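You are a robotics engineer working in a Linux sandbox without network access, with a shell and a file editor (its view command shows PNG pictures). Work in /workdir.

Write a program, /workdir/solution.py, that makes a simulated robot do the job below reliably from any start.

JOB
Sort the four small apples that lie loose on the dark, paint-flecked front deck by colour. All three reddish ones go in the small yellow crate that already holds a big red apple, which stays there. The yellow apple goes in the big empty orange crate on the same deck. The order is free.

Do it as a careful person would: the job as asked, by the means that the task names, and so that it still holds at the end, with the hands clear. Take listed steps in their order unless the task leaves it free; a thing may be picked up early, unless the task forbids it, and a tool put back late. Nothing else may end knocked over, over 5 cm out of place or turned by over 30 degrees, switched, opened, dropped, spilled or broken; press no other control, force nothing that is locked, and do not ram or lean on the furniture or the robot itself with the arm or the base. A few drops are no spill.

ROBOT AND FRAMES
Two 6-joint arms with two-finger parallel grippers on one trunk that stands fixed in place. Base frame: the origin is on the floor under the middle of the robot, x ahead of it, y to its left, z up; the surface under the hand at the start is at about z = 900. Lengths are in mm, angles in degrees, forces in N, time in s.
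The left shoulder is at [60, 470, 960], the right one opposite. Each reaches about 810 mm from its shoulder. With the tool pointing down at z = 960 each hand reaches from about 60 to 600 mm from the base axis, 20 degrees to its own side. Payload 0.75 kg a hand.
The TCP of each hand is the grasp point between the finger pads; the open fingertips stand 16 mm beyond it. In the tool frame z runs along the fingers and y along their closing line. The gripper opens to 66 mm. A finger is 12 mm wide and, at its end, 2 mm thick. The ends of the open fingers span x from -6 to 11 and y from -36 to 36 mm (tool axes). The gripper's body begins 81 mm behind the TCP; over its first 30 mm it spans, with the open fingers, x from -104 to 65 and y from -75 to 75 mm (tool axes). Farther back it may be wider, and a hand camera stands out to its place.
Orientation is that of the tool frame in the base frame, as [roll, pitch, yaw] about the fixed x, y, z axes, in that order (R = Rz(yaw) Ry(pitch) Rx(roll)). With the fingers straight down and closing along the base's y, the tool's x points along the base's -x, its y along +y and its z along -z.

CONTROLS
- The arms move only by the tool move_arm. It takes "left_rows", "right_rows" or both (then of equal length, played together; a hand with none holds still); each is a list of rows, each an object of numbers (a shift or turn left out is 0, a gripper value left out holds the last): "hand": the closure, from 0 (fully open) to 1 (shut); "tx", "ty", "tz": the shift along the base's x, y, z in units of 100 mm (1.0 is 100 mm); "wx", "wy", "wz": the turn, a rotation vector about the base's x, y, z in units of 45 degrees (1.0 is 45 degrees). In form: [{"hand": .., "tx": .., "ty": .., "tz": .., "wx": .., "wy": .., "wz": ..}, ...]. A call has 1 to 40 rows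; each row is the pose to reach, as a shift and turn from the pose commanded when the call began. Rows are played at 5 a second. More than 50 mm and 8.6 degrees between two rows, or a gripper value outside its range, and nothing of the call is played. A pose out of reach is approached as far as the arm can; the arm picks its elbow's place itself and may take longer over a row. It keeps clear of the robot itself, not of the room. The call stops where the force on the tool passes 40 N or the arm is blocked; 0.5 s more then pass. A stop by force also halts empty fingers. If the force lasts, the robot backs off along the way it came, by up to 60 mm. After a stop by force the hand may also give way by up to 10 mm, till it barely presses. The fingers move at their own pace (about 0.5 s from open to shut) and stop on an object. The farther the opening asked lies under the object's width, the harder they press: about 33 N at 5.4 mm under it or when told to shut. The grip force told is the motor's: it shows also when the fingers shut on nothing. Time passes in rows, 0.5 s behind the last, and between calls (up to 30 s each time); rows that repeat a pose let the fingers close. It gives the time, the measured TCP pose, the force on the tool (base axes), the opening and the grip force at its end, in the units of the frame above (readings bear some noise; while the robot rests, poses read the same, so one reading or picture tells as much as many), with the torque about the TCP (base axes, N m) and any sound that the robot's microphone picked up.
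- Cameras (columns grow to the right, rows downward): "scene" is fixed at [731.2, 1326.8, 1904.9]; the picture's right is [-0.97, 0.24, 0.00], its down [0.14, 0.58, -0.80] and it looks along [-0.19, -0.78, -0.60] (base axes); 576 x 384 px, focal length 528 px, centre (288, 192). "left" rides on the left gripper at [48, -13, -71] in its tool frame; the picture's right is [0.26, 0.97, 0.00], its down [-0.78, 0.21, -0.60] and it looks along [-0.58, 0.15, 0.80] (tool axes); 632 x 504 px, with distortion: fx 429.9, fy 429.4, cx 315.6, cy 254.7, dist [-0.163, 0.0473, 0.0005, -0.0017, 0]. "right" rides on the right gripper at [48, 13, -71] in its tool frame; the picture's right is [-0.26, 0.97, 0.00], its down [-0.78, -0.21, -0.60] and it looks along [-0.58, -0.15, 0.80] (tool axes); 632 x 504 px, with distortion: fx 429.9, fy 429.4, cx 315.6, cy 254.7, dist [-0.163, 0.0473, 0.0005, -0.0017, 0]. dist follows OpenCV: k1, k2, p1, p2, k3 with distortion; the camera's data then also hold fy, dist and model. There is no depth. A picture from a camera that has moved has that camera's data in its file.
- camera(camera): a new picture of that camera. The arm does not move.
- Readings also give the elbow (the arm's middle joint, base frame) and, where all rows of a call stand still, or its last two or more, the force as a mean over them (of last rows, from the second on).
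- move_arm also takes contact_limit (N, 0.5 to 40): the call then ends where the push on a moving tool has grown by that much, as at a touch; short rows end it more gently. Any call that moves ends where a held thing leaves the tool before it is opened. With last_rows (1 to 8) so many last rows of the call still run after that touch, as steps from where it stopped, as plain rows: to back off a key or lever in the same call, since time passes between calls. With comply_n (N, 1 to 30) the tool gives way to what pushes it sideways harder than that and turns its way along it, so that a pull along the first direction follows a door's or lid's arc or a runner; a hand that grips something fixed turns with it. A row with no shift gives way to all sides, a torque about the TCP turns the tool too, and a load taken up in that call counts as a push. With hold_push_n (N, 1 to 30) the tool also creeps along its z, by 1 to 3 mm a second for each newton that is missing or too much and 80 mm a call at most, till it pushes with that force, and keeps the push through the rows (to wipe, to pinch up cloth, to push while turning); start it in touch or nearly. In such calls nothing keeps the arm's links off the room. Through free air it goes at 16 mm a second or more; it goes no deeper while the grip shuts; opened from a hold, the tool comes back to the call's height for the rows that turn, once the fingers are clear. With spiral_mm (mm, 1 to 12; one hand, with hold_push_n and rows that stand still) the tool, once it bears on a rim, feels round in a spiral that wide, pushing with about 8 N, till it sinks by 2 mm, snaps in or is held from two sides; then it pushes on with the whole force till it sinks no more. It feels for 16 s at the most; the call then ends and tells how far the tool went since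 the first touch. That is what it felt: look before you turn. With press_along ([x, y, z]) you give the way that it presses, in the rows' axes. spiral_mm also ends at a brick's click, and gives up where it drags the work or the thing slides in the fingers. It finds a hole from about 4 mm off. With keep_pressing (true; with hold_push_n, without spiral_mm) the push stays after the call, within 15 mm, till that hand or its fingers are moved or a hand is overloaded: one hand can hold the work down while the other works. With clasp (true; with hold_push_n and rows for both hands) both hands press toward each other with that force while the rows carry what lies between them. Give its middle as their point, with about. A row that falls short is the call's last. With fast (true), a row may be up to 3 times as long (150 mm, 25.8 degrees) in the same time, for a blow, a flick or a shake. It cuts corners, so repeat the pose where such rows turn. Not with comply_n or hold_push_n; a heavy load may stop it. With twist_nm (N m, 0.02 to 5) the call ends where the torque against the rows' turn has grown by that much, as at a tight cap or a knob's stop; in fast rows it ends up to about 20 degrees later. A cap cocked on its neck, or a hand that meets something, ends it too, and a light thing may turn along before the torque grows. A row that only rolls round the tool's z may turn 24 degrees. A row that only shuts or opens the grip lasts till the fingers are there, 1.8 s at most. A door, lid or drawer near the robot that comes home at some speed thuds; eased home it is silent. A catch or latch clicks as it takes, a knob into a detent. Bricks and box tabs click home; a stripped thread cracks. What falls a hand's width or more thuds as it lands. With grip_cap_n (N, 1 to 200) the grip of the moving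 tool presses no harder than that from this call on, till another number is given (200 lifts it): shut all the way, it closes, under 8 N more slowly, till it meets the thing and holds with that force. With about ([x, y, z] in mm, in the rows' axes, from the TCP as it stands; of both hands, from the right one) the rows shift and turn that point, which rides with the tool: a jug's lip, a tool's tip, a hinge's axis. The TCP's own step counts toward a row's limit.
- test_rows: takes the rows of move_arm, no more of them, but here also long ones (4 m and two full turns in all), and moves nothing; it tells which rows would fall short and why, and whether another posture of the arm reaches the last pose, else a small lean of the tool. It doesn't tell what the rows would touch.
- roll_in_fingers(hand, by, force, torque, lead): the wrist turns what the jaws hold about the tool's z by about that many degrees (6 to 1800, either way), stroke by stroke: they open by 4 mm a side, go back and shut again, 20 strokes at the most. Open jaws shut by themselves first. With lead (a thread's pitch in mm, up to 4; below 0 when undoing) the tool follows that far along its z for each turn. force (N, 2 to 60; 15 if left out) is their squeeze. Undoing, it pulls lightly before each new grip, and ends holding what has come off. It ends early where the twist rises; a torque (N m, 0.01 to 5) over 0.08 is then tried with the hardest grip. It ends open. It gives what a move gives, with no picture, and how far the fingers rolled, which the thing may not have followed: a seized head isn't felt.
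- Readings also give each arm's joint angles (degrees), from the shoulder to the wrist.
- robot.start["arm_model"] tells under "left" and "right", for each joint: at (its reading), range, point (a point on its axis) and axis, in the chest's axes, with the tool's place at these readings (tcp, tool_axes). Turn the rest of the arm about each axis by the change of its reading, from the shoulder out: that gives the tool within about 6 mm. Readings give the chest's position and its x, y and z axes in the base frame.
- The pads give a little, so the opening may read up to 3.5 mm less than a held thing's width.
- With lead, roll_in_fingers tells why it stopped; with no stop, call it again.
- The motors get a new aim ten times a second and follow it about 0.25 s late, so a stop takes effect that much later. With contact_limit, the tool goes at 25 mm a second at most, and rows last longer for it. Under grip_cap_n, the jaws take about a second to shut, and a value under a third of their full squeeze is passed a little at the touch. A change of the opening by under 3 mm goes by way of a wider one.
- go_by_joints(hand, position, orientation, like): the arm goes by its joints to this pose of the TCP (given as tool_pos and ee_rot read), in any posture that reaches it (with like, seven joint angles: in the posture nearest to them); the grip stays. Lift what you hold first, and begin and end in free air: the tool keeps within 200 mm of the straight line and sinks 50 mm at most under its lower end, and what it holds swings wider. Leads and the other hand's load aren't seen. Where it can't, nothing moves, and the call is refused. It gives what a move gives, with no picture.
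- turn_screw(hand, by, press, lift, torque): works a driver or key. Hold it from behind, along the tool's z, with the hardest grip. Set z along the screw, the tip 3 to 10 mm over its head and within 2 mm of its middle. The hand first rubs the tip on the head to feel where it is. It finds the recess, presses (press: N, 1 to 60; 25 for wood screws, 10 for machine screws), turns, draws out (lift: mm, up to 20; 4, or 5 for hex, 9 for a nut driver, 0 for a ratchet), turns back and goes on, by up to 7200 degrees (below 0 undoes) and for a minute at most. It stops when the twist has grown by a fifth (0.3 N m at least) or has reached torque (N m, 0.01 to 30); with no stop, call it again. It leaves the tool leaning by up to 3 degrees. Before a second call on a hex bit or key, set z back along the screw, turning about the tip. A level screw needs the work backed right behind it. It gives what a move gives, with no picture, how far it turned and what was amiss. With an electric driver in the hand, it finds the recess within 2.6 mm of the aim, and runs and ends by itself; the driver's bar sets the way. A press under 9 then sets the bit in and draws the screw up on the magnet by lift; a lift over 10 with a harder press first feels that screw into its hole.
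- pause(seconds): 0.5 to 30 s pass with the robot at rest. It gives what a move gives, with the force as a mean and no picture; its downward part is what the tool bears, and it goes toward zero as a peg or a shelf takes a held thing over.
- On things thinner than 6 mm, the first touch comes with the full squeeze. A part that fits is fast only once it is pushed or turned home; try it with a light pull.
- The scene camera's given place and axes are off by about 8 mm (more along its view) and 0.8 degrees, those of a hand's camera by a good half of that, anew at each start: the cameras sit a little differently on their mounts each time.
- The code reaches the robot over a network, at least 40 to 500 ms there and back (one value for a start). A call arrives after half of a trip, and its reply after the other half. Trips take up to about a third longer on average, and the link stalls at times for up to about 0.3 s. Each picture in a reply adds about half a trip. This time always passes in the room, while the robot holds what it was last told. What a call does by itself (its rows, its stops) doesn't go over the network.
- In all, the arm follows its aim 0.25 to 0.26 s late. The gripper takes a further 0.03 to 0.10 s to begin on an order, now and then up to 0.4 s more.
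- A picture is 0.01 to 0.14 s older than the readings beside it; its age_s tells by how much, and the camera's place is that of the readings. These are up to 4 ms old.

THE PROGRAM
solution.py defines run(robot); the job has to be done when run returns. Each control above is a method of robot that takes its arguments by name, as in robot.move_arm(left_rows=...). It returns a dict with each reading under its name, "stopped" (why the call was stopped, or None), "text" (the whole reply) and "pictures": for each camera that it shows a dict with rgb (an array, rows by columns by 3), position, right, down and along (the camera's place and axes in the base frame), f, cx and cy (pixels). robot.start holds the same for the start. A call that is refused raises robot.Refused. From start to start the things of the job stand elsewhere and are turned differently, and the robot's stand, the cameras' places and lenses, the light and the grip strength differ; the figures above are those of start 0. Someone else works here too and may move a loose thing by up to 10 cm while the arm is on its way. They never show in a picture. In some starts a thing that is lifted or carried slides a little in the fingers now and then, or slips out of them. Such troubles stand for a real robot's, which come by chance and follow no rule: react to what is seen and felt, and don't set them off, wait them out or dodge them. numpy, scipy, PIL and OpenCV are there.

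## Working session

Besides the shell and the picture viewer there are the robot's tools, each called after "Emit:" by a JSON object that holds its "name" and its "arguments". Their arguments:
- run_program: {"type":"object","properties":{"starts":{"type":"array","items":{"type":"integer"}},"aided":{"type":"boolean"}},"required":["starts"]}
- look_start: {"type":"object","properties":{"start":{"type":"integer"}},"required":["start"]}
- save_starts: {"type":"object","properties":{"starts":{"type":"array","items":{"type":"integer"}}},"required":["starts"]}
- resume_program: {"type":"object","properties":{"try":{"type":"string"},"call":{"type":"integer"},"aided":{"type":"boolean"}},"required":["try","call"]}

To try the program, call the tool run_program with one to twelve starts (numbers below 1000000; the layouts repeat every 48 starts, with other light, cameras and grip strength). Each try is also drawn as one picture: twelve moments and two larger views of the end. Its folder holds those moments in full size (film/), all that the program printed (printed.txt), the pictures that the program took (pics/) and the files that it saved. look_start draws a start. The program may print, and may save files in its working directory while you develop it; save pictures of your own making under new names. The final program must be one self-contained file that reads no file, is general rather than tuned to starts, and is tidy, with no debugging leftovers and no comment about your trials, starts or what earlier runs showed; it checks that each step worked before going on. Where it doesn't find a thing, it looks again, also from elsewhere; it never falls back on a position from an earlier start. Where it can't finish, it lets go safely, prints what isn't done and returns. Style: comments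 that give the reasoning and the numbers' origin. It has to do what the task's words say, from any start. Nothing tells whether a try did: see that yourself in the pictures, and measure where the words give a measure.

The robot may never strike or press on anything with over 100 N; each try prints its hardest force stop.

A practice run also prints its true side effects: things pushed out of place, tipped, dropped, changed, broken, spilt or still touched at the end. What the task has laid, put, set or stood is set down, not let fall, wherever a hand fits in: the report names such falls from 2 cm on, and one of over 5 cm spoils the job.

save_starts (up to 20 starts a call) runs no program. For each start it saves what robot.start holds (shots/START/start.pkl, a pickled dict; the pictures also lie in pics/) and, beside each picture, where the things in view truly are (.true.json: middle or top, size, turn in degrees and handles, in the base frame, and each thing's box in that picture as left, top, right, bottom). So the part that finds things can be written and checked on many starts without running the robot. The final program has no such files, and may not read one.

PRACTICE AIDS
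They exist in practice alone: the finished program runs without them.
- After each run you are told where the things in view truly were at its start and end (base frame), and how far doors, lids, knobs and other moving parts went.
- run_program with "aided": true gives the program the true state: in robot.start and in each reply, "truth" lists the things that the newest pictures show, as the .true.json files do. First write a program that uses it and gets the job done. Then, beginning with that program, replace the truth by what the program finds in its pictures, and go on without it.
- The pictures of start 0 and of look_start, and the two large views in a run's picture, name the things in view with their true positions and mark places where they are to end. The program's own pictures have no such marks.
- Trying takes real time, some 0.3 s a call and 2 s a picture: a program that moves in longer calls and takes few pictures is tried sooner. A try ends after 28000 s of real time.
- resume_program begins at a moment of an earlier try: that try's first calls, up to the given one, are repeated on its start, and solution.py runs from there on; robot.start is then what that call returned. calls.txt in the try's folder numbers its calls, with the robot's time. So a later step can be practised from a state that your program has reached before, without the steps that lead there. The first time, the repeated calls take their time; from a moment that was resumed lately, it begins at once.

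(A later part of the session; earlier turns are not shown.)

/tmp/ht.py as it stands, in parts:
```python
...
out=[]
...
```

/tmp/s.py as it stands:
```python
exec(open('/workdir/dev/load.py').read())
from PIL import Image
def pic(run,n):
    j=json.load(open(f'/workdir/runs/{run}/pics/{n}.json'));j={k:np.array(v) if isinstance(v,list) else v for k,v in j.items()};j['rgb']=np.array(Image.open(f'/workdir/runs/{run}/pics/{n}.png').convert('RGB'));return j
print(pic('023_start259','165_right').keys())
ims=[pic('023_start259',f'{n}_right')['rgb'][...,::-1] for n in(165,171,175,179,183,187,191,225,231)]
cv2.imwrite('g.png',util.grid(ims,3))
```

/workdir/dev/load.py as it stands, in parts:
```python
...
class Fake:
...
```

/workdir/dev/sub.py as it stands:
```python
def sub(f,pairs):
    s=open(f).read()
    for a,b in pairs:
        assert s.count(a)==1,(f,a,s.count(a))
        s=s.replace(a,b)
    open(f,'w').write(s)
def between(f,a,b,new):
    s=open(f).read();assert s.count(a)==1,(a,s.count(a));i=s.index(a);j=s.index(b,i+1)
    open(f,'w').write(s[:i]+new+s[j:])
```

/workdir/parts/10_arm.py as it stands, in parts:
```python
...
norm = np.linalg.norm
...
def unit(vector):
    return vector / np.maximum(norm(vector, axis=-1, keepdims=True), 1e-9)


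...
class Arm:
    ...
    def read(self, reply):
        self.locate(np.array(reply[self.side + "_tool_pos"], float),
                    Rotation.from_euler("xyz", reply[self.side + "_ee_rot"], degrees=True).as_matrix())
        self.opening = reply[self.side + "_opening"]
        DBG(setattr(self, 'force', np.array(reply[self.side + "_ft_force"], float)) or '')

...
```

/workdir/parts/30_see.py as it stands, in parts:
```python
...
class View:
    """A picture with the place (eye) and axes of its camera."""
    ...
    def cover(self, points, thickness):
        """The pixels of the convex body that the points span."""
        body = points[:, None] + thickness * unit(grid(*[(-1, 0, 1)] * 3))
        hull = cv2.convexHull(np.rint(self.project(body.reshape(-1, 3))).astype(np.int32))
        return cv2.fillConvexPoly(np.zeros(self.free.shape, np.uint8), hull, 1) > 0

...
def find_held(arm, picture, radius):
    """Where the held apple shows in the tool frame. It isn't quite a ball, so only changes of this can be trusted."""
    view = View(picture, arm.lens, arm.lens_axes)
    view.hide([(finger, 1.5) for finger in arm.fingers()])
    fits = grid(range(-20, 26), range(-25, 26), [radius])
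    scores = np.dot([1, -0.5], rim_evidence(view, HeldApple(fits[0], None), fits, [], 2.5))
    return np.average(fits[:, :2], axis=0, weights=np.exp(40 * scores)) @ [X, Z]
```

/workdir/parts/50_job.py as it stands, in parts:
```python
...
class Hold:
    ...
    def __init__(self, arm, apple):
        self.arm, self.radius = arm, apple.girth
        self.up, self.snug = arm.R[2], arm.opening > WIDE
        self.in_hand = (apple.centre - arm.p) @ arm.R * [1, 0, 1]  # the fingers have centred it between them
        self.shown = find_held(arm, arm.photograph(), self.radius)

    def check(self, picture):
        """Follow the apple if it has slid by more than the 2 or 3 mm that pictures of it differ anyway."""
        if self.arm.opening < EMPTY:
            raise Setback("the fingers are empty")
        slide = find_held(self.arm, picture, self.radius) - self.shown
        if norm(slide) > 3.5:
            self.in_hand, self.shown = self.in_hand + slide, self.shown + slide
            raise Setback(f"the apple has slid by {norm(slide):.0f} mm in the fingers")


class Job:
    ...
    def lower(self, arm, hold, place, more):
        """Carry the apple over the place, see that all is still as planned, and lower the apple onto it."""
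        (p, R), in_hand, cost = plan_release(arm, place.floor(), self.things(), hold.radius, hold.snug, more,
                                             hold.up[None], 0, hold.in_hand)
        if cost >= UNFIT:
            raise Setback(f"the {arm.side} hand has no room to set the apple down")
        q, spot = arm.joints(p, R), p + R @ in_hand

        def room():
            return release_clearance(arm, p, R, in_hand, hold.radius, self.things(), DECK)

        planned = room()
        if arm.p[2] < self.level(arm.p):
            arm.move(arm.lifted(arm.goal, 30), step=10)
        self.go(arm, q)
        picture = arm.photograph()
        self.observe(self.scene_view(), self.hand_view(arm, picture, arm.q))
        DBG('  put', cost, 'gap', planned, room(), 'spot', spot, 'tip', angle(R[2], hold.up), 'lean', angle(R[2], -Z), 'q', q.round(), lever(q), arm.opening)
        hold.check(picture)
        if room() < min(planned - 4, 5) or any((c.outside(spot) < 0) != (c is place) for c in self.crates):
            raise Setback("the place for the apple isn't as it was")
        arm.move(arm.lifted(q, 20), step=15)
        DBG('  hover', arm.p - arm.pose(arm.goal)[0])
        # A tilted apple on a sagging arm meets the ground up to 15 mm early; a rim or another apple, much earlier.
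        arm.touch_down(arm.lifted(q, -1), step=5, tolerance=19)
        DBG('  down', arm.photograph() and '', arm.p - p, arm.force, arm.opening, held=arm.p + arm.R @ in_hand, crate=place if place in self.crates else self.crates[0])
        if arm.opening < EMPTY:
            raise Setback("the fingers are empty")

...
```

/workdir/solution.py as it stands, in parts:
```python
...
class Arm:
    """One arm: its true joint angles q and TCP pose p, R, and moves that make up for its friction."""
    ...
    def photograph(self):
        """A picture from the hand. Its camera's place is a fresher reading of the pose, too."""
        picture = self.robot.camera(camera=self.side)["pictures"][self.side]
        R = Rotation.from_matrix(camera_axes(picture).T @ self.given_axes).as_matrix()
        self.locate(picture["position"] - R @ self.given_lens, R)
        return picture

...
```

```bash
cd /workdir && cat > /tmp/ht3.py <<'E'
exec(open('/workdir/dev/load.py').read())
o=pickle.load(open('/tmp/ht.pkl','rb'));k=0;out=[]
def marks(pic,a,b):
    g=pic['rgb'][...,1].astype(np.float32);return cv2.GaussianBlur(g,(0,0),a)-cv2.GaussianBlur(g,(0,0),b)
for f in sorted(glob.glob('/tmp/held/*')):
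  for g in pickle.load(open(f,'rb')):
    pic0,_,t0=g['shots'][0];m=View(pic0,g['lens'],g['axes']).cover(np.array([[3,0,3.]]),20)
    for i,(pic,op,t) in enumerate(g['shots'][1:]):
        c=[unit(marks(pic0,*s)[m])@unit(marks(pic,*s)[m]) for s in((2,6),(3,10),(5,15))]
        hover=i>0 and (i<len(g['shots'])-2)
        if hover:out.append((o[k],np.array(c)*100))
        k+=1
pickle.dump(out,open('/tmp/ht3.pkl','wb'))
print(len(out))
for x,c in sorted(out,key=lambda y:y[1][1]):
    if c[1]<90 or norm(x[5])>3:print(*x[:3],'true',x[4],'old',x[5],'new',x[6][0],c)
E
python /tmp/ht3.py
```

```text
349
019_start98 61.0 2 true [ 0.4  1.1 -4.9] old [ 1.4  0.  -4.9] new [ 1.  0. -4.] [-10.2 -28.6 -29.6]
019_start98 61.0 3 true [ 0.6  0.9 -4.1] old [ 1.5  0.  -4.9] new [ 1.   0.  -3.9] [  0.9 -20.4 -24.6]
022_start220 61.0 2 true [ 2.2 -4.8 -5.7] old [ 1.3  0.  -1.9] new [  1.9   0.  -10.8] [ -4.8 -16.1 -21.3]
015_start98 66.0 2 true [-1.5  3.4  2. ] old [-0.6  0.   2.2] new [-0.1  0.   2.1] [ -9.  -15.   -9.6]
019_start337 66.0 2 true [-2.2 -1.9 -3. ] old [-3.3  0.  -3.8] new [-3.   0.  -3.1] [ -5.3 -12.8 -16.6]
022_start105 60.0 3 true [ 0.2 -0.6 -2.4] old [ 0.3  0.  -1. ] new [ 1.   0.  -0.3] [ -9.6 -12.4  -0.1]
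019_start193 60.0 2 true [ 2.4  1.2 -7.4] old [ 2.6  0.  -8.1] new [ 2.9  0.  -7. ] [-13.5 -11.9   0.1]
020_start158 66.0 2 true [ 2.3 -1.   1. ] old [1.6 0.  0.7] new [2.  0.  1.1] [-19.6 -11.9  13.3]
019_start337 66.0 3 true [-2.2 -2.4 -3. ] old [-3.4  0.  -3.5] new [-3.   0.  -3.2] [ -3.9 -11.8 -16.2]
022_start108 58.0 6 true [ 1.3 -2.8 -8.6] old [-0.3  0.  -6.7] new [-1.   0.  -6.7] [-11.1 -10.4   9.7]
022_start105 60.0 2 true [-0.2 -0.3 -2.5] old [ 0.3  0.  -0.9] new [ 1.   0.  -0.4] [-4.8 -9.5 -4.6]
019_start193 60.0 3 true [ 3.   0.8 -7.1] old [ 2.4  0.  -7.9] new [ 3.  0. -7.] [-10.4  -7.2   5.2]
019_start101 58.0 3 true [ 0.4 -0.7  7.3] old [-0.   0.   5.9] new [-0.7  0.   6.6] [-1.6 -5.4 -1.4]
020_start156 66.0 2 true [ 1.9  1.9 -2.1] old [ 0.   0.  -2.1] new [-0.  0. -3.] [-2.9 -4.3  3.7]
022_start108 58.0 4 true [ 1.7 -3.  -8.9] old [-0.2  0.  -6.6] new [-1.   0.  -7.2] [-1.1 -4.  10.8]
019_start101 58.0 2 true [ 0.1 -0.4  7.9] old [-0.2  0.   5.7] new [-0.9  0.   6.9] [ 0.2 -3.4 -0.6]
015_start98 61.0 2 true [-1.4  2.1 -2. ] old [-0.3  0.  -2.5] new [-0.4  0.  -1.8] [-3.9 -3.4 14.1]
021_start96 66.0 2 true [-0.2 -0.4  4.2] old [0.1 0.  2.8] new [0.7 0.  2.4] [-3.5 -3.3 -3.8]
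022_start108 58.0 2 true [ 0.6 -3.5 -8.6] old [-0.4  0.  -6.5] new [-1.   0.  -6.8] [-4.2 -1.5 16.1]
015_start101 61.0 2 true [11.1 -1.2 11.1] old [ 9.3  0.  12.8] new [ 9.6  0.  10.1] [-1.  -1.4  3.4]
015_start101 61.0 3 true [10.  -0.8 11.6] old [ 9.3  0.  13.6] new [10.3  0.  14. ] [-1.1 -0.7  1.6]
016_start97 61.0 8 true [ 0.9 -0.8 -3.1] old [ 2.3  0.  -5.4] new [ 2.   0.  -4.7] [-12.1   0.2  33.7]
016_start102 58.0 2 true [-0.5  2.   1. ] old [-0.2  0.   0.8] new [0.7 0.  0.2] [-2.5  0.3 17.2]
015_start50 61.0 3 true [ 1.3  1.8 -6.3] old [ 1.3  0.  -5.1] new [ 2.   0.  -4.5] [-2.5  0.4  5.6]
020_start158 58.0 3 true [ 8.7  2.1 -5.2] old [ 6.1  0.  -5.6] new [ 5.   0.  -3.8] [-7.7  0.5 23.9]
015_start96 60.0 3 true [-3.  -1.9 -3.6] old [-1.3  0.  -6.1] new [-2.  0. -4.] [0.5 1.3 8. ]
015_start96 61.0 2 true [ 0.4 -0.2 -0.8] old [-1.3  0.   0.5] new [-1.   0.  -1.9] [-10.3   1.5  31.4]
021_start79 58.0 3 true [ 1.6 -2.2 -4.9] old [ 1.   0.  -6.7] new [ 0.   0.  -5.8] [-0.2  2.1  2.7]
015_start96 60.0 2 true [-3.1 -1.8 -3.5] old [-1.3  0.  -6.8] new [-2.  0. -4.] [1.  2.1 8.9]
021_start79 58.0 2 true [ 1.3 -0.3 -4.2] old [ 0.7  0.  -5.6] new [ 0.   0.  -4.1] [-4.3  2.7 15.9]
019_start193 61.0 2 true [-7.2 -2.2 -5.4] old [-2.   0.  -3.4] new [-2.  0. -3.] [ 0.4  2.8 14.5]
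016_start97 61.0 9 true [ 0.4 -0.3 -3.4] old [ 2.2  0.  -5.1] new [ 2.   0.  -4.6] [-8.8  3.3 34.8]
022_start108 58.0 3 true [ 0.1 -3.5 -8.2] old [-0.3  0.  -6.1] new [-1.1  0.  -5.9] [ 0.8  3.8 19.9]
015_start101 58.0 2 true [ 4.5 -0.3 11.4] old [ 3.7  0.  10.1] new [ 3.  0. 10.] [ 2.  4. 10.]
015_start50 61.0 2 true [ 0.8  1.1 -6.3] old [ 1.3  0.  -5.5] new [ 2.   0.  -4.9] [-2.3  4.   8. ]
019_start98 58.0 3 true [-0.3 -0.8 -2.4] old [ 0.6  0.  -3.3] new [ 0.   0.  -2.9] [-1.4  5.5 22. ]
021_start112 58.0 2 true [-0.1 -3.1  1.6] old [ 0.   0.  -0.5] new [0.  0.  0.2] [ 1.8  6.1 18.3]
019_start193 61.0 3 true [-6.3 -2.  -4.3] old [-2.   0.  -3.7] new [-2.  0. -3.] [ 1.9  6.6 19.3]
021_start96 61.0 2 true [1.5 0.1 0.7] old [0.8 0.  2.5] new [0.  0.  5.4] [-1.2  7.2 26.1]
022_start108 58.0 5 true [ 0.9 -3.  -8.6] old [-0.3  0.  -6.4] new [-1.   0.  -6.6] [ 3.7  7.2 21.6]
020_start158 58.0 2 true [ 8.8  0.9 -5.2] old [ 5.6  0.  -5.1] new [ 5.   0.  -3.9] [-1.2  8.6 37.9]
015_start101 58.0 3 true [ 4.8 -0.5 11.1] old [3.5 0.  9.6] new [ 3.  0. 10.] [ 5.2  8.7 16.5]
019_start101 61.0 2 true [ 7.2 -0.2 13.1] old [ 6.3  0.  14. ] new [ 7.   0.  13.3] [ 6.9 10.4 13.7]
019_start98 58.0 2 true [ 0.6 -0.8 -2.8] old [ 0.8  0.  -3.8] new [ 0.  0. -3.] [ 1.9 12.5 35.2]
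022_start108 58.0 2 true [ 1.8 -1.8 -4.5] old [ 0.7  0.  -1.2] new [ 0.  0. -1.] [-6.1 12.6 39.6]
019_start24 58.0 2 true [ 1.5  1.8 -2.6] old [ 2.5  0.  -2.8] new [ 1.1  0.  -1.1] [ 8.4 12.6 32.7]
019_start101 61.0 3 true [ 7.3  0.3 12.8] old [ 6.3  0.  12.9] new [ 7.   0.  12.4] [10.4 13.5 16.9]
020_start160 58.0 2 true [-0.7 -1.3 -0.3] old [ 0.1  0.  -0.2] new [-0.   0.   0.1] [ 7.8 14.9 31.5]
020_start144 61.0 2 true [-0.5 -1.8  0.5] old [-0.3  0.  -0.1] new [ 0.   0.  -2.9] [-2.3 17.  44.4]
016_start112 58.0 2 true [-1.2 -3.7  1.6] old [ 0.3  0.  -0.2] new [-0.   0.   0.4] [ 7.9 17.4 27.9]
021_start79 60.0 3 true [ 0.7 -1.1 -1.5] old [-1.4  0.  -1.5] new [-0.8  0.  -1.3] [-11.9  18.   42.4]
019_start120 58.0 2 true [ 1.1  0.2 -0.6] old [ 0.5  0.  -1. ] new [-0.  0.  0.] [ 8.8 18.2 30.5]
019_start72 58.0 2 true [ 1.1 -0.4 -0.3] old [ 0.5  0.  -0.4] new [-0.1  0.   0.7] [ 7.5 18.6 38.3]
015_start50 58.0 2 true [ 1.3  0.5 -2.5] old [ 1.1  0.  -2.8] new [ 0.   0.  -1.2] [ 9.6 18.6 33.9]
016_start97 60.0 3 true [ 5.7  6.2 -1.4] old [ 0.5  0.  -1. ] new [ 0.2  0.  -0.9] [ 9.9 18.8 36.8]
015_start96 58.0 2 true [ 0.1  0.2 -2.8] old [ 0.3  0.  -3.2] new [-0.7  0.  -1.9] [ 2.7 19.8 52.3]
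020_start156 58.0 2 true [ 2.2 -1.6 -3.7] old [0.4 0.  0.6] new [ 0.   0.  -0.2] [11.1 20.3 34. ]
020_start149 58.0 2 true [-0.2 -0.3  0.6] old [-0.4  0.   0.1] new [-0.9  0.  -0.5] [ 3.4 20.5 48.5]
015_start103 58.0 2 true [ 1.1  2.3 -0.5] old [-0.1  0.   0. ] new [-0.   0.   0.2] [15.3 21.  42.2]
022_start105 58.0 5 true [ 1.7 -0.9  1.4] old [ 3.1  0.  -2.7] new [ 3.   0.  -1.4] [ 8.2 21.2 37.2]
022_start105 58.0 4 true [ 2.  -1.3  1.1] old [ 3.2  0.  -2.1] new [ 3.   0.  -1.1] [ 9.5 21.5 37.3]
022_start105 58.0 3 true [ 1.9 -1.   0.9] old [ 3.2  0.  -2.3] new [ 3.   0.  -1.5] [10.2 21.5 36.5]
022_start105 58.0 6 true [ 2.3 -1.1  1. ] old [ 3.1  0.  -2.7] new [ 3.  0. -1.] [10.7 21.6 36.6]
022_start222 58.0 2 true [ 0.5 -2.2  0.2] old [ 2.1  0.  -2.8] new [ 1.  0. -0.] [14.6 21.8 37.3]
016_start97 60.0 4 true [ 3.3 -0.6  0.5] old [ 0.5  0.  -1.1] new [ 1.   0.  -1.5] [ 8.1 21.9 51.3]
020_start158 61.0 2 true [-0.6  4.1 -2.2] old [-1.4  0.  -1.1] new [-1.   0.  -1.1] [ 6.7 22.2 39.7]
022_start105 58.0 2 true [ 1.  -1.2  1.6] old [ 3.1  0.  -2.9] new [ 3.   0.  -1.5] [ 9.7 23.1 39.1]
020_start146 58.0 2 true [ 1.1 -0.7 -2. ] old [ 0.7  0.  -1.2] new [ 0.   0.  -0.9] [12.2 23.1 37.6]
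022_start219 58.0 2 true [ 0.1 -0.3 -3.3] old [0.1 0.  0.8] new [-0.   0.   1.1] [ 9.7 23.8 44.1]
015_start50 60.0 2 true [ 1.5  0.1 -3.8] old [ 0.2  0.  -3. ] new [-0.   0.  -1.9] [ 5.8 25.  55.6]
022_start110 58.0 2 true [-0.9 -1.7 -0.9] old [ 0.4  0.  -0.3] new [0.  0.  0.1] [15.2 26.9 43.9]
020_start149 60.0 2 true [-1.8 -0.1 -1.9] old [-1.1  0.  -1.4] new [-1.   0.  -1.1] [-5.1 27.8 61.9]
015_start98 58.0 2 true [ 0.4  0.3 -0.6] old [ 1.6  0.  -2.3] new [-0.   0.   0.1] [19.7 28.5 42.5]
021_start73 58.0 2 true [-0.9 -1.2  0.2] old [-0.1  0.   0.2] new [0.1 0.  0. ] [22.1 29.4 43.4]
019_start75 58.0 2 true [ 0.9 -1.7 -1.5] old [-0.1  0.   0.4] new [-0.   0.   0.1] [16.5 29.5 46.4]
021_start79 60.0 2 true [ 1.6  1.2 -2.1] old [-0.6  0.  -5.2] new [-0.5  0.  -2.2] [-1.8 29.9 56.5]
021_start110 58.0 2 true [ 3.1 -2.2 -0.2] old [ 0.2  0.  -0.1] new [-0.  0.  0.] [15.1 30.5 53.4]
022_start110 58.0 2 true [ 1.4  1.1 -0.2] old [ 0.9  0.  -2. ] new [-0.   0.   0.3] [26.4 30.6 41.4]
016_start100 61.0 2 true [ 1.2  2.8 -0. ] old [-0.9  0.  -0.5] new [-1.   0.  -1.1] [10.6 30.9 55.8]
016_start107 58.0 2 true [ 1.1  0.3 -0.8] old [ 0.2  0.  -0.8] new [-0.  0.  0.] [23.  31.  47.8]
021_start79 61.0 2 true [-0.1 -0.2 -0.9] old [-0.  0.  1.] new [-0.   0.   0.2] [12.9 31.1 52.3]
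016_start100 58.0 2 true [ 2.9 -2.7 -3.4] old [ 2.   0.  -1.2] new [1.2 0.  0.1] [12.7 31.3 51.6]
019_start107 58.0 2 true [ 2.3  1.2 -0.8] old [0.2 0.  0.3] new [-0.   0.   0.1] [23.9 32.2 48.8]
015_start104 58.0 2 true [ 2.6  2.2 -4.2] old [ 0.2  0.  -0.6] new [-0.   0.   0.2] [18.1 33.1 44.1]
019_start104 58.0 2 true [ 1.4 -0.1 -3.5] old [ 0.   0.  -0.2] new [-0.   0.   0.1] [22.5 33.7 45.6]
016_start102 60.0 2 true [-0.  -5.8 -3.4] old [-0.4  0.   1.1] new [-0.3  0.  -1.5] [14.9 34.6 57.6]
021_start96 58.0 2 true [ 2.6 -0.5 -0.2] old [ 1.1  0.  -1. ] new [ 1.  0. -0.] [17.1 34.8 55.1]
022_start108 60.0 2 true [-0.3 -3.8 -1.3] old [-1.3  0.  -1.4] new [-1.   0.  -1.5] [ 9.1 34.9 59.2]
016_start106 58.0 2 true [ 1.4 -1.4  1.1] old [ 0.3  0.  -0.5] new [-0.   0.   0.1] [23.4 35.1 52.6]
022_start105 58.0 2 true [-0.8 -0.1 -0.1] old [ 0.5  0.  -2.7] new [-0.   0.  -1.9] [13.2 36.3 53.7]
022_start241 58.0 2 true [ 1.6 -1.  -2.1] old [0.  0.  1.1] new [-0.  0.  0.] [30.  37.1 45.3]
022_start222 60.0 2 true [-0.6  1.  -3.2] old [ 1.2  0.  -3.9] new [ 1.  0. -3.] [12.7 37.7 63.5]
022_start222 60.0 3 true [-1.   1.6 -2.8] old [ 1.2  0.  -3.9] new [ 1.  0. -3.] [14.  38.6 64.1]
016_start105 60.0 2 true [-0.8 -0.1 -2.7] old [-1.1  0.  -0.4] new [-0.1  0.  -1.1] [17.5 38.6 57.7]
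015_start104 58.0 3 true [ 1.6 -0.3 -4.9] old [-0.3  0.   0.2] new [-0.   0.   0.3] [23.9 39.5 54.5]
021_start106 58.0 2 true [ 1.5 -1.3  1. ] old [0.2 0.  0.3] new [-0.   0.   0.4] [26.2 39.7 54.9]
022_start114 58.0 2 true [ 2.1 -1.8 -0.8] old [ 0.2  0.  -1.1] new [-0.  0. -1.] [21.9 39.7 51.4]
016_start96 58.0 2 true [ 0.4  0.  -0.3] old [ 0.1  0.  -0.2] new [-0.   0.   0.3] [30.1 40.  54.4]
015_start50 66.0 2 true [-0.9 -2.2  1.7] old [0.1 0.  1.6] new [-0.   0.   1.8] [14.3 40.8 54.9]
019_start24 66.0 2 true [-2.9 -1.9 -2.3] old [-0.7  0.  -1.4] new [-0.9  0.  -1.1] [ 7.7 41.4 64.9]
020_start154 58.0 2 true [-0.6 -1.4  0.9] old [ 0.3  0.  -0.1] new [-0.   0.   0.4] [25.8 41.4 57.7]
015_start98 60.0 2 true [-0.   0.6 -3. ] old [-0.3  0.  -2.8] new [-0.   0.  -1.3] [ 5.1 41.8 65.4]
020_start157 61.0 2 true [-2.9  2.6  1.1] old [-0.4  0.  -2.3] new [-0.   0.  -0.5] [21.3 41.9 57.4]
019_start337 58.0 2 true [ 1.4  1.3 -2.6] old [-0.1  0.   0.3] new [-0.   0.   0.1] [33.6 43.3 55.3]
022_start220 58.0 2 true [ 2.2  1.  -2.3] old [0.3 0.  1.2] new [-0.   0.   0.1] [33.1 43.3 59.2]
020_start152 58.0 2 true [ 0.9  1.3 -4.2] old [-0.1  0.  -0.2] new [-0.   0.   0.1] [29.5 43.4 60.1]
022_start217 58.0 2 true [-1.5  0.5  1.7] old [-0.1  0.  -1. ] new [0.  0.  0.1] [35.2 43.7 54.6]
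020_start104 58.0 2 true [ 0.8  0.9 -4.3] old [-0.   0.   0.1] new [-0.   0.   0.2] [27.2 44.2 58.3]
015_start98 58.0 2 true [-1.1  0.4  0.1] old [ 0.2  0.  -0. ] new [-0.  0.  0.] [33.1 45.  60.2]
016_start97 58.0 2 true [ 0.6  0.7 -2.1] old [-0.1  0.   2.2] new [-0.   0.   0.5] [37.4 45.7 56.3]
019_start107 60.0 2 true [-0.7 -1.4  0.4] old [-0.5  0.   0.9] new [0.  0.  0.5] [25.6 45.8 61.3]
019_start289 58.0 3 true [ 3.  -0.7 -2. ] old [0.7 0.  0.6] new [-0.   0.   0.3] [34.5 46.2 57.5]
019_start289 58.0 2 true [ 2.8 -0.9 -2.2] old [ 0.8  0.  -0.5] new [-0.   0.   0.1] [33.9 46.2 57.3]
015_start106 58.0 2 true [-0.  -1.2  0.3] old [ 0.4  0.  -0.2] new [-0.   0.   0.2] [34.2 46.3 63.3]
020_start144 58.0 2 true [ 0.9 -0.  -0.1] old [-0.   0.   0.5] new [-0.   0.   0.2] [27.6 47.1 70. ]
021_start76 58.0 2 true [ 0.4  1.1 -0.7] old [0. 0. 0.] new [-0.   0.   0.2] [42.9 47.4 55.5]
021_start69 58.0 2 true [-0.3  0.6  0.3] old [0.1 0.  1.5] new [-0.   0.   0.4] [32.3 48.2 65.4]
022_start221 58.0 2 true [-0.2 -0.  -0.6] old [ 0.5  0.  -0.1] new [-0.   0.   0.2] [35.7 49.8 66.2]
022_start219 61.0 2 true [ 2.1  1.8 -0.2] old [0.2 0.  1.5] new [-0.1  0.  -0.4] [50.2 51.2 49.9]
019_start74 58.0 2 true [ 0.1  2.7 -0.9] old [-0.1  0.   0.3] new [0.  0.  0.1] [38.3 51.4 68.5]
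022_start218 58.0 2 true [-0.   1.8 -0. ] old [-0.   0.   0.1] new [-0.   0.   0.1] [37.3 53.8 70.6]
016_start113 66.0 2 true [-1.   2.   0.2] old [0.2 0.  0.1] new [-0.   0.   0.3] [27.3 53.9 70.4]
022_start223 58.0 2 true [ 1.2 -1.  -1. ] old [0.  0.  0.4] new [-0.   0.   0.1] [37.7 57.6 68.4]
021_start68 58.0 2 true [-1.5 -2.2  4.1] old [1.2 0.  2.1] new [-0.   0.   0.5] [48.  58.9 67.9]
019_start193 58.0 2 true [ 1.  -0.2 -2.7] old [0.7 0.  0.6] new [-0.   0.   0.1] [52.1 59.3 69.2]
016_start97 60.0 2 true [3.9 6.  0.4] old [-0.1  0.  -0.4] new [-0.   0.   0.1] [50.7 59.5 62. ]
016_start96 61.0 2 true [ 1.2 -0.8 -0. ] old [-0.6  0.   1. ] new [-0.   0.   0.3] [37.2 60.1 76.3]
019_start75 61.0 2 true [ 2.6  0.1 -0.2] old [-0.7  0.  -0.1] new [-0.3  0.  -0.3] [50.4 60.2 64.5]
020_start151 58.0 2 true [ 3.1  0.4 -1.6] old [ 0.1  0.  -0.4] new [-0.   0.   0.1] [39.1 62.3 77.4]
020_start158 60.0 2 true [0.2 1.6 0.8] old [ 0.4  0.  -1.1] new [ 0.  0. -1.] [27.9 64.9 85.4]
021_start110 66.0 3 true [-10.1   5.1   0.4] old [-0.1  0.   0.8] new [-0.  0.  0.] [59.3 66.1 66. ]
016_start111 61.0 3 true [ 0.   1.7 -0.3] old [-0.1  0.   0.5] new [0.  0.  0.9] [56.8 67.3 65.6]
022_start110 61.0 2 true [-0.6 -0.2  0.6] old [-0.3  0.   0.7] new [-0.  0. -0.] [44.2 68.6 77.1]
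021_start96 60.0 2 true [-0.4 -2.7 -1.3] old [ 0.1  0.  -2.7] new [-0.   0.  -1.5] [34.9 68.6 86.2]
016_start111 61.0 2 true [-0.8  1.8 -1. ] old [-0.3  0.   2.5] new [0.  0.  0.3] [58.7 68.9 67.7]
021_start110 66.0 8 true [-4.4  5.6 -0.6] old [-0.5  0.   0.8] new [-0.3  0.   0.2] [61.3 70.3 69.7]
016_start112 66.0 2 true [-0.3  3.4  1.2] old [-0.7  0.   1.9] new [-0.6  0.   3.7] [54.3 70.4 76.8]
021_start110 66.0 5 true [-9.9  3.3  0.2] old [-0.1  0.   0.6] new [-0.  0.  0.] [64.8 70.7 69. ]
019_start120 61.0 2 true [-1.5 -0.5 -1.4] old [-0.1  0.   0.2] new [-0.   0.   0.1] [59.1 71.3 83.3]
021_start110 61.0 3 true [-5.6  0.6 -1.7] old [-2.   0.   5.4] new [0.  0.  0.3] [74.6 72.8 60.8]
019_start289 60.0 2 true [ 0.6 -0.1  1.6] old [ 0.3  0.  -0.6] new [ 0.   0.  -0.9] [59.7 73.3 78.7]
021_start70 58.0 2 true [ 0.4 -1.9  0.1] old [ 0.4  0.  -0.4] new [-0.  0.  0.] [61.8 73.4 81.4]
020_start160 66.0 2 true [0.6 1.2 0.1] old [0.8 0.  0.1] new [-0.   0.   0.5] [60.5 74.1 80.7]
015_start99 58.0 2 true [ 2.9 -3.  -1. ] old [-0.   0.   0.2] new [-0.   0.   0.1] [69.  74.2 81.1]
016_start100 60.0 2 true [-0.   2.   1.4] old [ 1.3  0.  -0.2] new [-0.   0.   1.5] [64.5 74.2 77.4]
020_start146 61.0 2 true [-0.4  1.5 -0.1] old [-0.3  0.  -0.7] new [-0.   0.   0.4] [64.4 74.5 83.2]
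016_start111 58.0 2 true [ 0.8 -3.  -0.2] old [-0.1  0.   0.7] new [-0.   0.   0.1] [63.4 75.  80.5]
016_start97 61.0 7 true [ 9.8 -4.7  2. ] old [-0.1  0.   0.4] new [-0.   0.   0.1] [64.6 75.2 80.6]
021_start110 61.0 9 true [-2.7 -1.1  0.7] old [ 0.1  0.  -0. ] new [0.  0.  0.1] [68.1 75.3 71.3]
021_start110 61.0 5 true [-5.6  0.5 -1.5] old [-1.6  0.   4.9] new [0. 0. 0.] [72.5 75.8 65.9]
021_start76 61.0 2 true [ 3.3 -5.1 -4.6] old [0.  0.  0.8] new [0.8 0.  1.2] [72.8 75.9 70.5]
016_start113 61.0 2 true [0.1 2.7 0.2] old [-0.2  0.   2. ] new [-0.   0.   0.7] [52.5 75.9 83.3]
019_start98 66.0 2 true [-0.   4.  -0.4] old [-0.4  0.   0.8] new [-0.   0.   0.2] [65.9 76.  79.9]
021_start110 61.0 10 true [-2.5 -1.1  0.6] old [ 0.4  0.  -0. ] new [0.  0.  0.1] [68.3 76.1 73.2]
021_start110 61.0 8 true [-2.4 -1.3  0.5] old [-0.1  0.  -0.3] new [0.  0.  0.1] [69.2 76.3 71.7]
019_start289 61.0 2 true [1.3 1.2 0.9] old [ 0.  0. -2.] new [-0.   0.  -0.1] [63.5 76.3 85.3]
021_start112 66.0 2 true [-1.3  5.5  1.1] old [-0.6  0.   1.2] new [-0.  0. -0.] [60.7 76.4 83. ]
015_start96 66.0 2 true [-1.  -0.9  2.5] old [-0.6  0.   0.7] new [-0.   0.   0.6] [67.9 76.5 78.3]
016_start115 58.0 2 true [-3.7 -1.8  1.7] old [ 0.3  0.  -0.1] new [-0.   0.   0.1] [67.7 76.6 83. ]
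021_start110 61.0 6 true [-6.4  1.  -0.9] old [-1.3  0.   4.2] new [0.  0.  0.5] [72.1 76.7 68.1]
022_start108 66.0 2 true [1.7 1.7 0.1] old [-0.2  0.   0.1] new [-0.   0.   0.5] [73.7 77.8 78.7]
021_start110 61.0 7 true [-6.5  1.2 -1.4] old [-2.   0.   4.4] new [-0.   0.   0.2] [71.5 77.9 72.1]
022_start241 60.0 2 true [-0.4  1.5  0.2] old [ 0.2  0.  -0.6] new [ 0.9  0.  -2.7] [68.2 78.  83.5]
021_start110 61.0 2 true [-6.2  0.9 -1.6] old [-2.   0.   4.6] new [0.  0.  0.2] [76.2 78.1 65.8]
021_start110 61.0 4 true [-5.9  0.3 -1.6] old [-0.7  0.   3. ] new [0.  0.  0.7] [76.3 78.2 64.5]
016_start97 61.0 5 true [ 9.  -4.9  1.2] old [-0.1  0.   0.3] new [-0.1  0.   0.1] [70.9 78.5 83.3]
021_start68 66.0 2 true [ 2.  -0.3  0.8] old [-0.   0.   1.1] new [-0.   0.   1.1] [71.5 79.1 76.4]
016_start105 66.0 2 true [ 0.7  0.8 -0.2] old [-0.2  0.  -1.6] new [-0.   0.   0.1] [72.9 79.2 81.9]
019_start74 60.0 2 true [ 0.5  1.7 -0.3] old [0.2 0.  4. ] new [-0.   0.   0.7] [71.1 79.2 81.2]
020_start152 61.0 2 true [-0.5  8.4  1.5] old [-0.1  0.   1.3] new [-0.  0.  0.] [71.1 79.3 84.9]
021_start106 61.0 2 true [ 0.2 -0.2 -0.7] old [-0.3  0.  -0.7] new [-0.   0.   2.3] [70.3 79.4 83. ]
016_start97 61.0 3 true [ 9.5 -4.   1.1] old [-0.1  0.   0.2] new [-0.1  0.   0.1] [72.  79.8 83.9]
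019_start337 60.0 2 true [-1.7  2.2  1.1] old [-0.   0.  -0.8] new [ 0.1  0.  -2. ] [75.7 80.2 81.2]
016_start109 60.0 2 true [-1.7  2.9  2.5] old [ 0.6  0.  -1.5] new [0.  0.  0.3] [81.7 80.5 78.7]
016_start106 66.0 2 true [-0.6 -0.5 -0.4] old [-0.1  0.  -0.2] new [0. 0. 1.] [75.1 80.6 82.9]
020_start154 66.0 2 true [0.1 0.9 0.6] old [-0.4  0.   0. ] new [0.  0.  0.4] [71.1 80.6 83.9]
016_start97 61.0 6 true [ 9.5 -4.6  1.5] old [-0.2  0.   0.4] new [-0.   0.   0.2] [71.1 80.8 85.2]
020_start157 58.0 2 true [ 1.7  2.4 -0.8] old [ 0.   0.  -0.3] new [-0.   0.   0.1] [76.2 80.9 85.6]
019_start72 60.0 2 true [ 0.7 -0.4  0.7] old [3.1 0.  1.7] new [-0.4  0.  -1.8] [73.5 80.9 84.5]
016_start97 61.0 4 true [10.  -4.   1.7] old [-0.2  0.   0.2] new [-0.3  0.   0.3] [72.4 81.  85.1]
016_start97 66.0 2 true [ 5.3 -4.   3.6] old [ 1.3  0.  -1.6] new [-0.   0.   0.4] [79.4 81.3 78.4]
020_start144 60.0 2 true [ 0.2 -1.7 -0.7] old [ 0.   0.  -1.7] new [-0.  0. -1.] [55.6 81.3 91.9]
021_start69 60.0 2 true [ 1.9  4.1 -3.4] old [-0.2  0.  -0.8] new [-0.   0.   0.1] [74.6 81.4 82.9]
016_start97 61.0 2 true [ 9.5 -4.5  1.7] old [-0.3  0.   0.4] new [-0.1  0.   0.1] [73.3 81.6 85.5]
022_start222 61.0 3 true [-1.1  1.3  0.7] old [-0.6  0.   7.7] new [-0.   0.  -0.9] [76.1 81.9 81. ]
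020_start149 61.0 3 true [-0.5  0.2  0.5] old [-0.2  0.   4. ] new [-0.   0.   0.4] [78.3 82.4 84.3]
019_start120 60.0 2 true [ 1.1 -0.7 -0.5] old [-0.2  0.   1.4] new [-0.  0.  0.] [81.7 82.7 77.8]
022_start223 61.0 3 true [-0.6  3.  -0.4] old [-0.1  0.   5.9] new [-0.   0.   0.7] [79.3 82.8 80.8]
016_start106 61.0 2 true [-0.9 -0.  -0.1] old [-0.1  0.  -0.2] new [-0.  0.  0.] [73.7 82.9 89.9]
021_start106 66.0 2 true [ 0.9 -1.6 -0.6] old [-0.3  0.   1.4] new [-0.   0.   0.4] [77.2 83.6 86.4]
021_start73 61.0 2 true [-0.4 -0.9 -0.3] old [-0.2  0.   2.8] new [-0.   0.  -0.7] [72.  83.7 86.1]
021_start70 61.0 2 true [-4.2 -0.2  4.2] old [0.6 0.  1.6] new [0.6 0.  2.6] [75.2 83.7 86.3]
016_start115 60.0 2 true [ 2.9 -0.2  1.2] old [0.2 0.  0.4] new [0.5 0.  0.1] [80.9 83.7 88.2]
022_start220 66.0 2 true [ 0.4  1.7 -1.5] old [-0.1  0.  -0.1] new [-0.   0.   0.1] [80.9 83.8 84.3]
016_start107 60.0 2 true [-0.1  0.7  0.6] old [-0.2  0.   0.2] new [ 0.2  0.  -0.2] [80.2 83.8 82.3]
016_start115 61.0 2 true [ 1.  -0.1  0.1] old [-0.5  0.  -0.4] new [0.  0.  0.1] [82.9 83.9 81.7]
016_start107 61.0 2 true [ 0.6 -1.7 -2.4] old [-0.3  0.   0.9] new [-0.   0.   0.2] [74.7 83.9 88.6]
021_start110 66.0 2 true [-0.8 -0.4  1.7] old [-0.   0.   1.4] new [-0.7  0.   0.9] [79.9 84.1 84.9]
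019_start101 66.0 2 true [ 0.4 -1.1 -1.3] old [ 0.1  0.  -0.6] new [-0.   0.   0.3] [82.2 84.2 83.4]
020_start147 61.0 2 true [-0.6  0.   0.1] old [-0.4  0.   3.3] new [-0.   0.   0.2] [78.3 84.2 85.5]
022_start222 66.0 2 true [ 0.9 -1.  -0.6] old [ 0.9  0.  -1.4] new [-0.   0.   0.1] [79.3 84.3 84.2]
022_start222 61.0 2 true [-0.6  0.5  0.3] old [-0.6  0.   7.8] new [-0.   0.   2.4] [79.1 84.3 78.8]
020_start156 61.0 2 true [ 0.4 -1.7  0.5] old [-0.1  0.  -0.4] new [-0.  0.  0.] [67.5 84.6 93.2]
022_start223 61.0 2 true [-1.   3.  -0.6] old [0.2 0.  4.8] new [-0.   0.   0.5] [80.2 84.6 84.7]
021_start103 66.0 2 true [ 0.7 -0.3 -0.2] old [ 0.4  0.  -1.2] new [-0.  0.  0.] [80.9 85.2 87.7]
020_start149 61.0 2 true [-0.4 -0.2  0.9] old [-0.1  0.   3.1] new [-0.   0.   0.4] [80.3 85.2 87.5]
022_start217 61.0 2 true [-0.2 -2.5 -0.3] old [-1.2  0.   5.8] new [-0.   0.   0.1] [82.3 85.3 84.4]
022_start218 60.0 2 true [ 0.5  2.3 -1.4] old [0.2 0.  3.1] new [-0.   0.   2.7] [80.6 85.3 84.4]
020_start156 60.0 2 true [-1.7 -6.3  0.8] old [-0.1  0.  -1.5] new [-0.  0.  0.] [75.4 85.4 90.6]
015_start101 66.0 2 true [-0.  -0.8 -0.3] old [-0.   0.  -0.5] new [-0.   0.   0.1] [81.6 85.5 86.5]
021_start99 61.0 2 true [ 2.7  0.6 -0.6] old [-0.8  0.   5.2] new [-0.  0.  0.] [87.6 85.7 75.3]
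022_start221 60.0 2 true [-3.6  0.4 -1.8] old [-0.1  0.   0.3] new [-0.  0.  0.] [72.4 85.7 93.9]
015_start99 66.0 2 true [-1.1  0.7  0.5] old [ 0.7  0.  -0.3] new [-0.  0.  0.] [85.3 85.7 81.9]
021_start110 66.0 3 true [-1.8  3.5  0.6] old [ 0.2  0.  -0.9] new [-0.   0.   0.1] [81.5 86.  86.3]
021_start79 66.0 2 true [-0.2  2.  -0.4] old [-0.8  0.   1. ] new [-0.  0.  0.] [80.6 86.2 87.3]
022_start217 66.0 2 true [-0.8 -1.5 -0.1] old [ 0.5  0.  -1.3] new [-0.   0.   0.1] [79.2 86.4 90.2]
020_start157 60.0 2 true [-3.5 -1.2  1.4] old [-0.3  0.  -3. ] new [-0.   0.   0.2] [77.3 86.6 88.6]
016_start96 60.0 2 true [-0.9 -1.9  1.3] old [-0.  0. -0.] new [-0.  0.  0.] [75.7 86.7 93.6]
022_start217 61.0 3 true [ 0.3 -2.7 -0.9] old [-1.2  0.   6.3] new [-0.   0.   0.3] [83.  86.7 85.2]
019_start24 61.0 2 true [-3.1  0.2 -4.9] old [ 0.1  0.  -0.7] new [-0.1  0.   0.1] [82.7 86.8 87.3]
015_start103 66.0 2 true [-0.8  1.  -0. ] old [ 0.5  0.  -0.3] new [-0.   0.   0.8] [85.2 86.9 85.6]
022_start219 60.0 2 true [ 1.8 -1.6  1.4] old [-0.2  0.   0.1] new [-0.  0.  0.] [77.2 87.  94.5]
021_start70 66.0 2 true [ 0.1 -5.3  0.2] old [-0.  0.  1.] new [-0.  0.  0.] [81.7 87.  87.9]
019_start75 60.0 2 true [ 1.4 -0.2  0.8] old [-0.2  0.   0.1] new [-0.  0.  0.] [76.8 87.1 93.9]
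016_start105 61.0 2 true [-0.1  0.7  0.2] old [-0.1  0.  -0. ] new [-0.   0.   1.5] [82.7 87.2 87. ]
022_start223 66.0 2 true [-0.7  2.5  0.1] old [0.4 0.  0.1] new [-0.   0.   0.1] [82.5 87.3 89.5]
022_start105 61.0 2 true [-0.9  0.8 -0.7] old [-0.4  0.  -1.3] new [-0.2  0.   1.4] [82.4 87.3 88.1]
022_start221 61.0 2 true [ 0.3  0.2 -0.1] old [-0.8  0.  -0.5] new [-0.   0.   1.2] [77.4 87.4 89.9]
015_start106 61.0 2 true [ 0.4 -0.7  0.2] old [-0.1  0.   0.4] new [-0.   0.  -0.5] [79.4 87.4 90. ]
022_start114 61.0 2 true [ 0.8  0.3 -0.5] old [-0.1  0.  -0.7] new [-0.  0.  0.] [83.3 87.5 88.8]
019_start75 66.0 2 true [0.5 1.9 0.2] old [ 0.4  0.  -0.4] new [-0.  0.  1.] [83.4 87.5 87.9]
022_start221 66.0 2 true [-0.3 -0.3 -0.1] old [-0.2  0.   0.1] new [-0.  0.  0.] [79.9 87.6 93.1]
016_start109 61.0 2 true [-0.5 -6.9  1. ] old [-0.2  0.  -0.1] new [-0.  0.  0.] [84.4 87.7 88.9]
021_start68 61.0 2 true [ 1.2 -1.1  1. ] old [0.2 0.  0.7] new [-0.   0.   0.3] [75.9 87.7 90.6]
021_start106 60.0 2 true [-0.7  0.2 -1.5] old [-0.2  0.   0. ] new [-0.  0.  0.] [77.9 87.8 95. ]
016_start109 58.0 2 true [1.  4.5 0.6] old [-0.1  0.   0.6] new [-0.   0.   0.1] [80.5 87.8 91.2]
016_start97 61.0 2 true [-4.   0.   0.4] old [-0.2  0.   0.5] new [-0.  0.  0.] [80.3 87.9 93.1]
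022_start105 66.0 2 true [-0.1  0.5 -0.7] old [ 0.6  0.  -0.6] new [-0.   0.   0.3] [84.1 87.9 86.6]
019_start72 61.0 2 true [-1.5 -0.7 -2.6] old [-0.2  0.   0.2] new [-0.   0.   0.5] [80.4 87.9 91.3]
022_start219 66.0 2 true [ 0.2  1.7 -0.2] old [-0.2  0.  -0.2] new [-0.   0.   0.1] [86.1 87.9 86.8]
021_start110 66.0 2 true [-4.1 -0.4 -0.2] old [ 0.8  0.  -1.7] new [-0.   0.   0.2] [85.5 88.1 86.8]
021_start69 61.0 2 true [-2.7 -7.3 -6.2] old [-0.4  0.   0.6] new [-0.   0.   0.1] [83.7 88.1 90.1]
020_start151 66.0 2 true [-0.4  1.5  0.7] old [ 0.   0.  -0.6] new [-0.   0.   0.2] [86.3 88.1 87.6]
021_start103 58.0 2 true [-0.7  1.6 -2.1] old [ 0.3  0.  -0. ] new [-0.   0.   0.2] [79.4 88.2 94.7]
020_start154 61.0 2 true [-0.1  1.9 -0.3] old [-0.1  0.   0.1] new [-0.  0.  0.] [78.1 88.2 93.9]
016_start106 60.0 2 true [-0.7  1.  -1.5] old [-0.2  0.   0.1] new [-0.  0. -0.] [80.5 88.4 94.4]
020_start147 61.0 3 true [-0.7 -0.3  0.6] old [-0.7  0.   1.3] new [-0.  0.  0.] [82.3 88.4 88.7]
021_start99 58.0 2 true [ 3.  -2.4 -0.8] old [0.2 0.  0.7] new [-0.   0.   0.5] [85.3 88.5 90.5]
020_start147 66.0 2 true [-1.  -3.2 -1. ] old [-0.1  0.  -1.5] new [-0.  0.  0.] [80.2 88.7 93.1]
021_start99 58.0 3 true [ 2.9 -2.7 -0.8] old [0.1 0.  0.4] new [-0.   0.   0.1] [86.  88.7 91.1]
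019_start107 61.0 2 true [-2.3  1.5 -3.1] old [-0.3  0.   0.1] new [-0.  0.  0.] [83.9 88.8 92.1]
015_start104 66.0 2 true [-3.1  1.9  1.6] old [ 0.3  0.  -0.5] new [-0.  0.  0.] [86.3 88.8 89.3]
016_start105 58.0 2 true [-1.4  0.3  1.7] old [ 0.   0.  -0.9] new [-0.   0.   0.1] [80.4 88.8 92.7]
019_start24 60.0 2 true [ 0.4 -3.  -0.3] old [0.7 0.  0.7] new [-0.   0.   0.3] [87.2 88.9 89.8]
021_start73 60.0 2 true [-0.8  2.2 -0.2] old [ 0.2  0.  -0.7] new [-0.  0.  0.] [76.5 88.9 95.2]
022_start241 61.0 2 true [ 1.1 -0.7  0.5] old [-0.1  0.   1.4] new [-0.   0.   0.2] [83.  89.4 92.7]
019_start74 66.0 2 true [-4.   2.5 -2.5] old [0.1 0.  0.1] new [-0.   0.   0.4] [84.9 89.4 92.4]
022_start110 60.0 2 true [-1.6 -1.5  1.3] old [-0.3  0.  -0.4] new [-0.  0. -0.] [79.  89.5 95. ]
019_start337 61.0 2 true [ 2.5 -0.2  1.5] old [-0.3  0.   1.6] new [-0.1  0.   0.4] [86.2 89.8 91.4]
016_start115 66.0 2 true [-0.4  1.   0.8] old [-0.1  0.   0.1] new [-0.  0.  0.] [86.8 89.9 92.7]
020_start149 66.0 2 true [-1.6  0.7  1. ] old [0.2 0.  0.4] new [0.  0.  0.3] [87.1 89.9 90.9]
021_start110 61.0 2 true [-3.8  2.8 -1.3] old [-0.6  0.   0.3] new [-0.  0.  0.] [86.2 90.  89.8]
015_start99 61.0 3 true [ 1.6  0.7 -0.4] old [-0.9  0.   6. ] new [-0.   0.   0.1] [89.5 90.6 89.2]
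021_start103 60.0 3 true [0.5 5.6 0.9] old [ 8.2  0.  -5.4] new [-0.   0.   0.3] [90.5 90.6 86.6]
015_start99 61.0 2 true [ 2.   0.6 -0.3] old [-0.9  0.   6.3] new [-0.  0.  0.] [89.6 91.2 90.3]
021_start103 60.0 2 true [0.5 5.  1.6] old [ 7.8  0.  -5. ] new [-0.   0.   0.3] [91.7 91.8 87.8]
021_start99 61.0 3 true [ 2.1  0.1 -0.4] old [-1.1  0.   5.6] new [-0.   0.   0.2] [91.  92.7 92.2]
019_start98 60.0 3 true [-0.9 -1.8 -0.9] old [ 2.   0.  -5.5] new [-0.   0.  -0.1] [89.1 93.3 95.8]
019_start98 60.0 2 true [-0.9 -1.4 -1.4] old [ 2.   0.  -5.1] new [-0.   0.   0.4] [88.8 93.4 96.3]
015_start103 60.0 2 true [ 0.5 -4.1 -0.5] old [ 0.8  0.  -3.2] new [-0.   0.   0.1] [93.8 94.1 92.1]
```

```bash
cd /workdir && cat >> parts/30_see.py <<'E'


def skin_marks(arm, picture):
    """The fine pattern on the middle of the held apple, as a unit vector. It changes little with the light."""
    view = View(picture, arm.lens, arm.lens_axes)
    sharp, soft = (cv2.GaussianBlur(view.rgb[..., 1], (0, 0), blur) for blur in (3, 10))
    return unit((sharp - soft)[view.cover(np.zeros((1, 3)), 20)])
E
python - <<'E'
import sys;sys.path.insert(0,'dev')
from sub import *
sub('parts/50_job.py',[("""        self.shown = find_held(arm, arm.photograph(), self.radius)
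""","""        picture = arm.photograph()
        self.shown, self.marks = find_held(arm, picture, self.radius), skin_marks(arm, picture)
"""),
("""        slide = find_held(self.arm, picture, self.radius) - self.shown
        if norm(slide) > 3.5:
            self.in_hand, self.shown = self.in_hand + slide, self.shown + slide
""","""        slide, marks = find_held(self.arm, picture, self.radius) - self.shown, skin_marks(self.arm, picture)
        # Its outline can mislead against a crate. After a true slide, the marks agree by less than 0.4.
        if norm(slide) > 3.5 and marks @ self.marks < 0.55:
            self.in_hand, self.shown, self.marks = self.in_hand + slide, self.shown + slide, marks
""")])
E
cat > /tmp/ht4.py <<'E'
exec(open('/workdir/dev/load.py').read())
o=pickle.load(open('/tmp/ht.pkl','rb'));k=0;out=[]
for f in sorted(glob.glob('/tmp/held/*')):
  for g in pickle.load(open(f,'rb')):
    a=Arm.__new__(Arm);a.lens,a.lens_axes=g['lens'],g['axes']
    for i,(pic,op,t) in enumerate(g['shots'][1:]):
        if 0<i<len(g['shots'])-2 and norm(o[k][5])>3.5:out.append((skin_marks(a,pic)@skin_marks(a,g['shots'][0][0])*100,norm(o[k][6][0])))
        k+=1
print(np.array(sorted(out)).T)
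exec(open('/tmp/s.py').read().split('print(')[0])
st,_=pickle.load(open('/tmp/mount/021_start110.pkl','rb'));a=Arm(Fake(st),'right')
M=[skin_marks(a,pic('023_start259',f'{n}_right')) for n in(165,171,175,179,183,187,191,225,231)];print(np.array(M)@M[0]*100)
E
python /tmp/ht4.py; ./build.sh final; awk 'length>120' solution.py
```

```text
[[-16.3 -14.5 -13.8 -13.1 -13.1 -13.1 -11.9 -11.6  -8.8  -8.5  -7.4  -6.6  -6.6  -5.3  -3.4  -3.3  -3.2  -1.9  -1.9  -1.7  -1.6  -1.1   0.8   1.6   2.1   3.2   3.3   4.    5.    6.    8.    8.9
   11.4  11.8  18.   18.6  19.   19.4  20.6  39.1  39.3  39.6  65.4  65.8  68.4  69.   69.2  72.1  73.8  75.2  76.   77.1  79.7  81.7  84.8  85.7  85.8  86.9  87.5  87.6  89.9  93.3  93.8]
 [  7.5   5.1   4.3   6.8   4.4   7.7   5.8   5.    5.   10.4   5.3   6.9  10.5   4.1   6.7   7.3  13.9   4.1   6.7   6.9   6.    4.   17.4   4.5   4.5  14.2   3.    6.3   3.6   6.3  15.    3.6
    1.9   1.6   3.3   3.2   3.4   3.2   3.3   2.3   3.2   3.2   0.    0.5   0.2   0.7   0.3   0.2   0.9   0.1   2.4   0.3   0.4   0.    0.7   0.5   0.3   0.1   0.3   0.    0.2   0.4   0.1]]
[100.   91.6  91.9  92.3  93.   93.   92.4  27.7  30.2]
```

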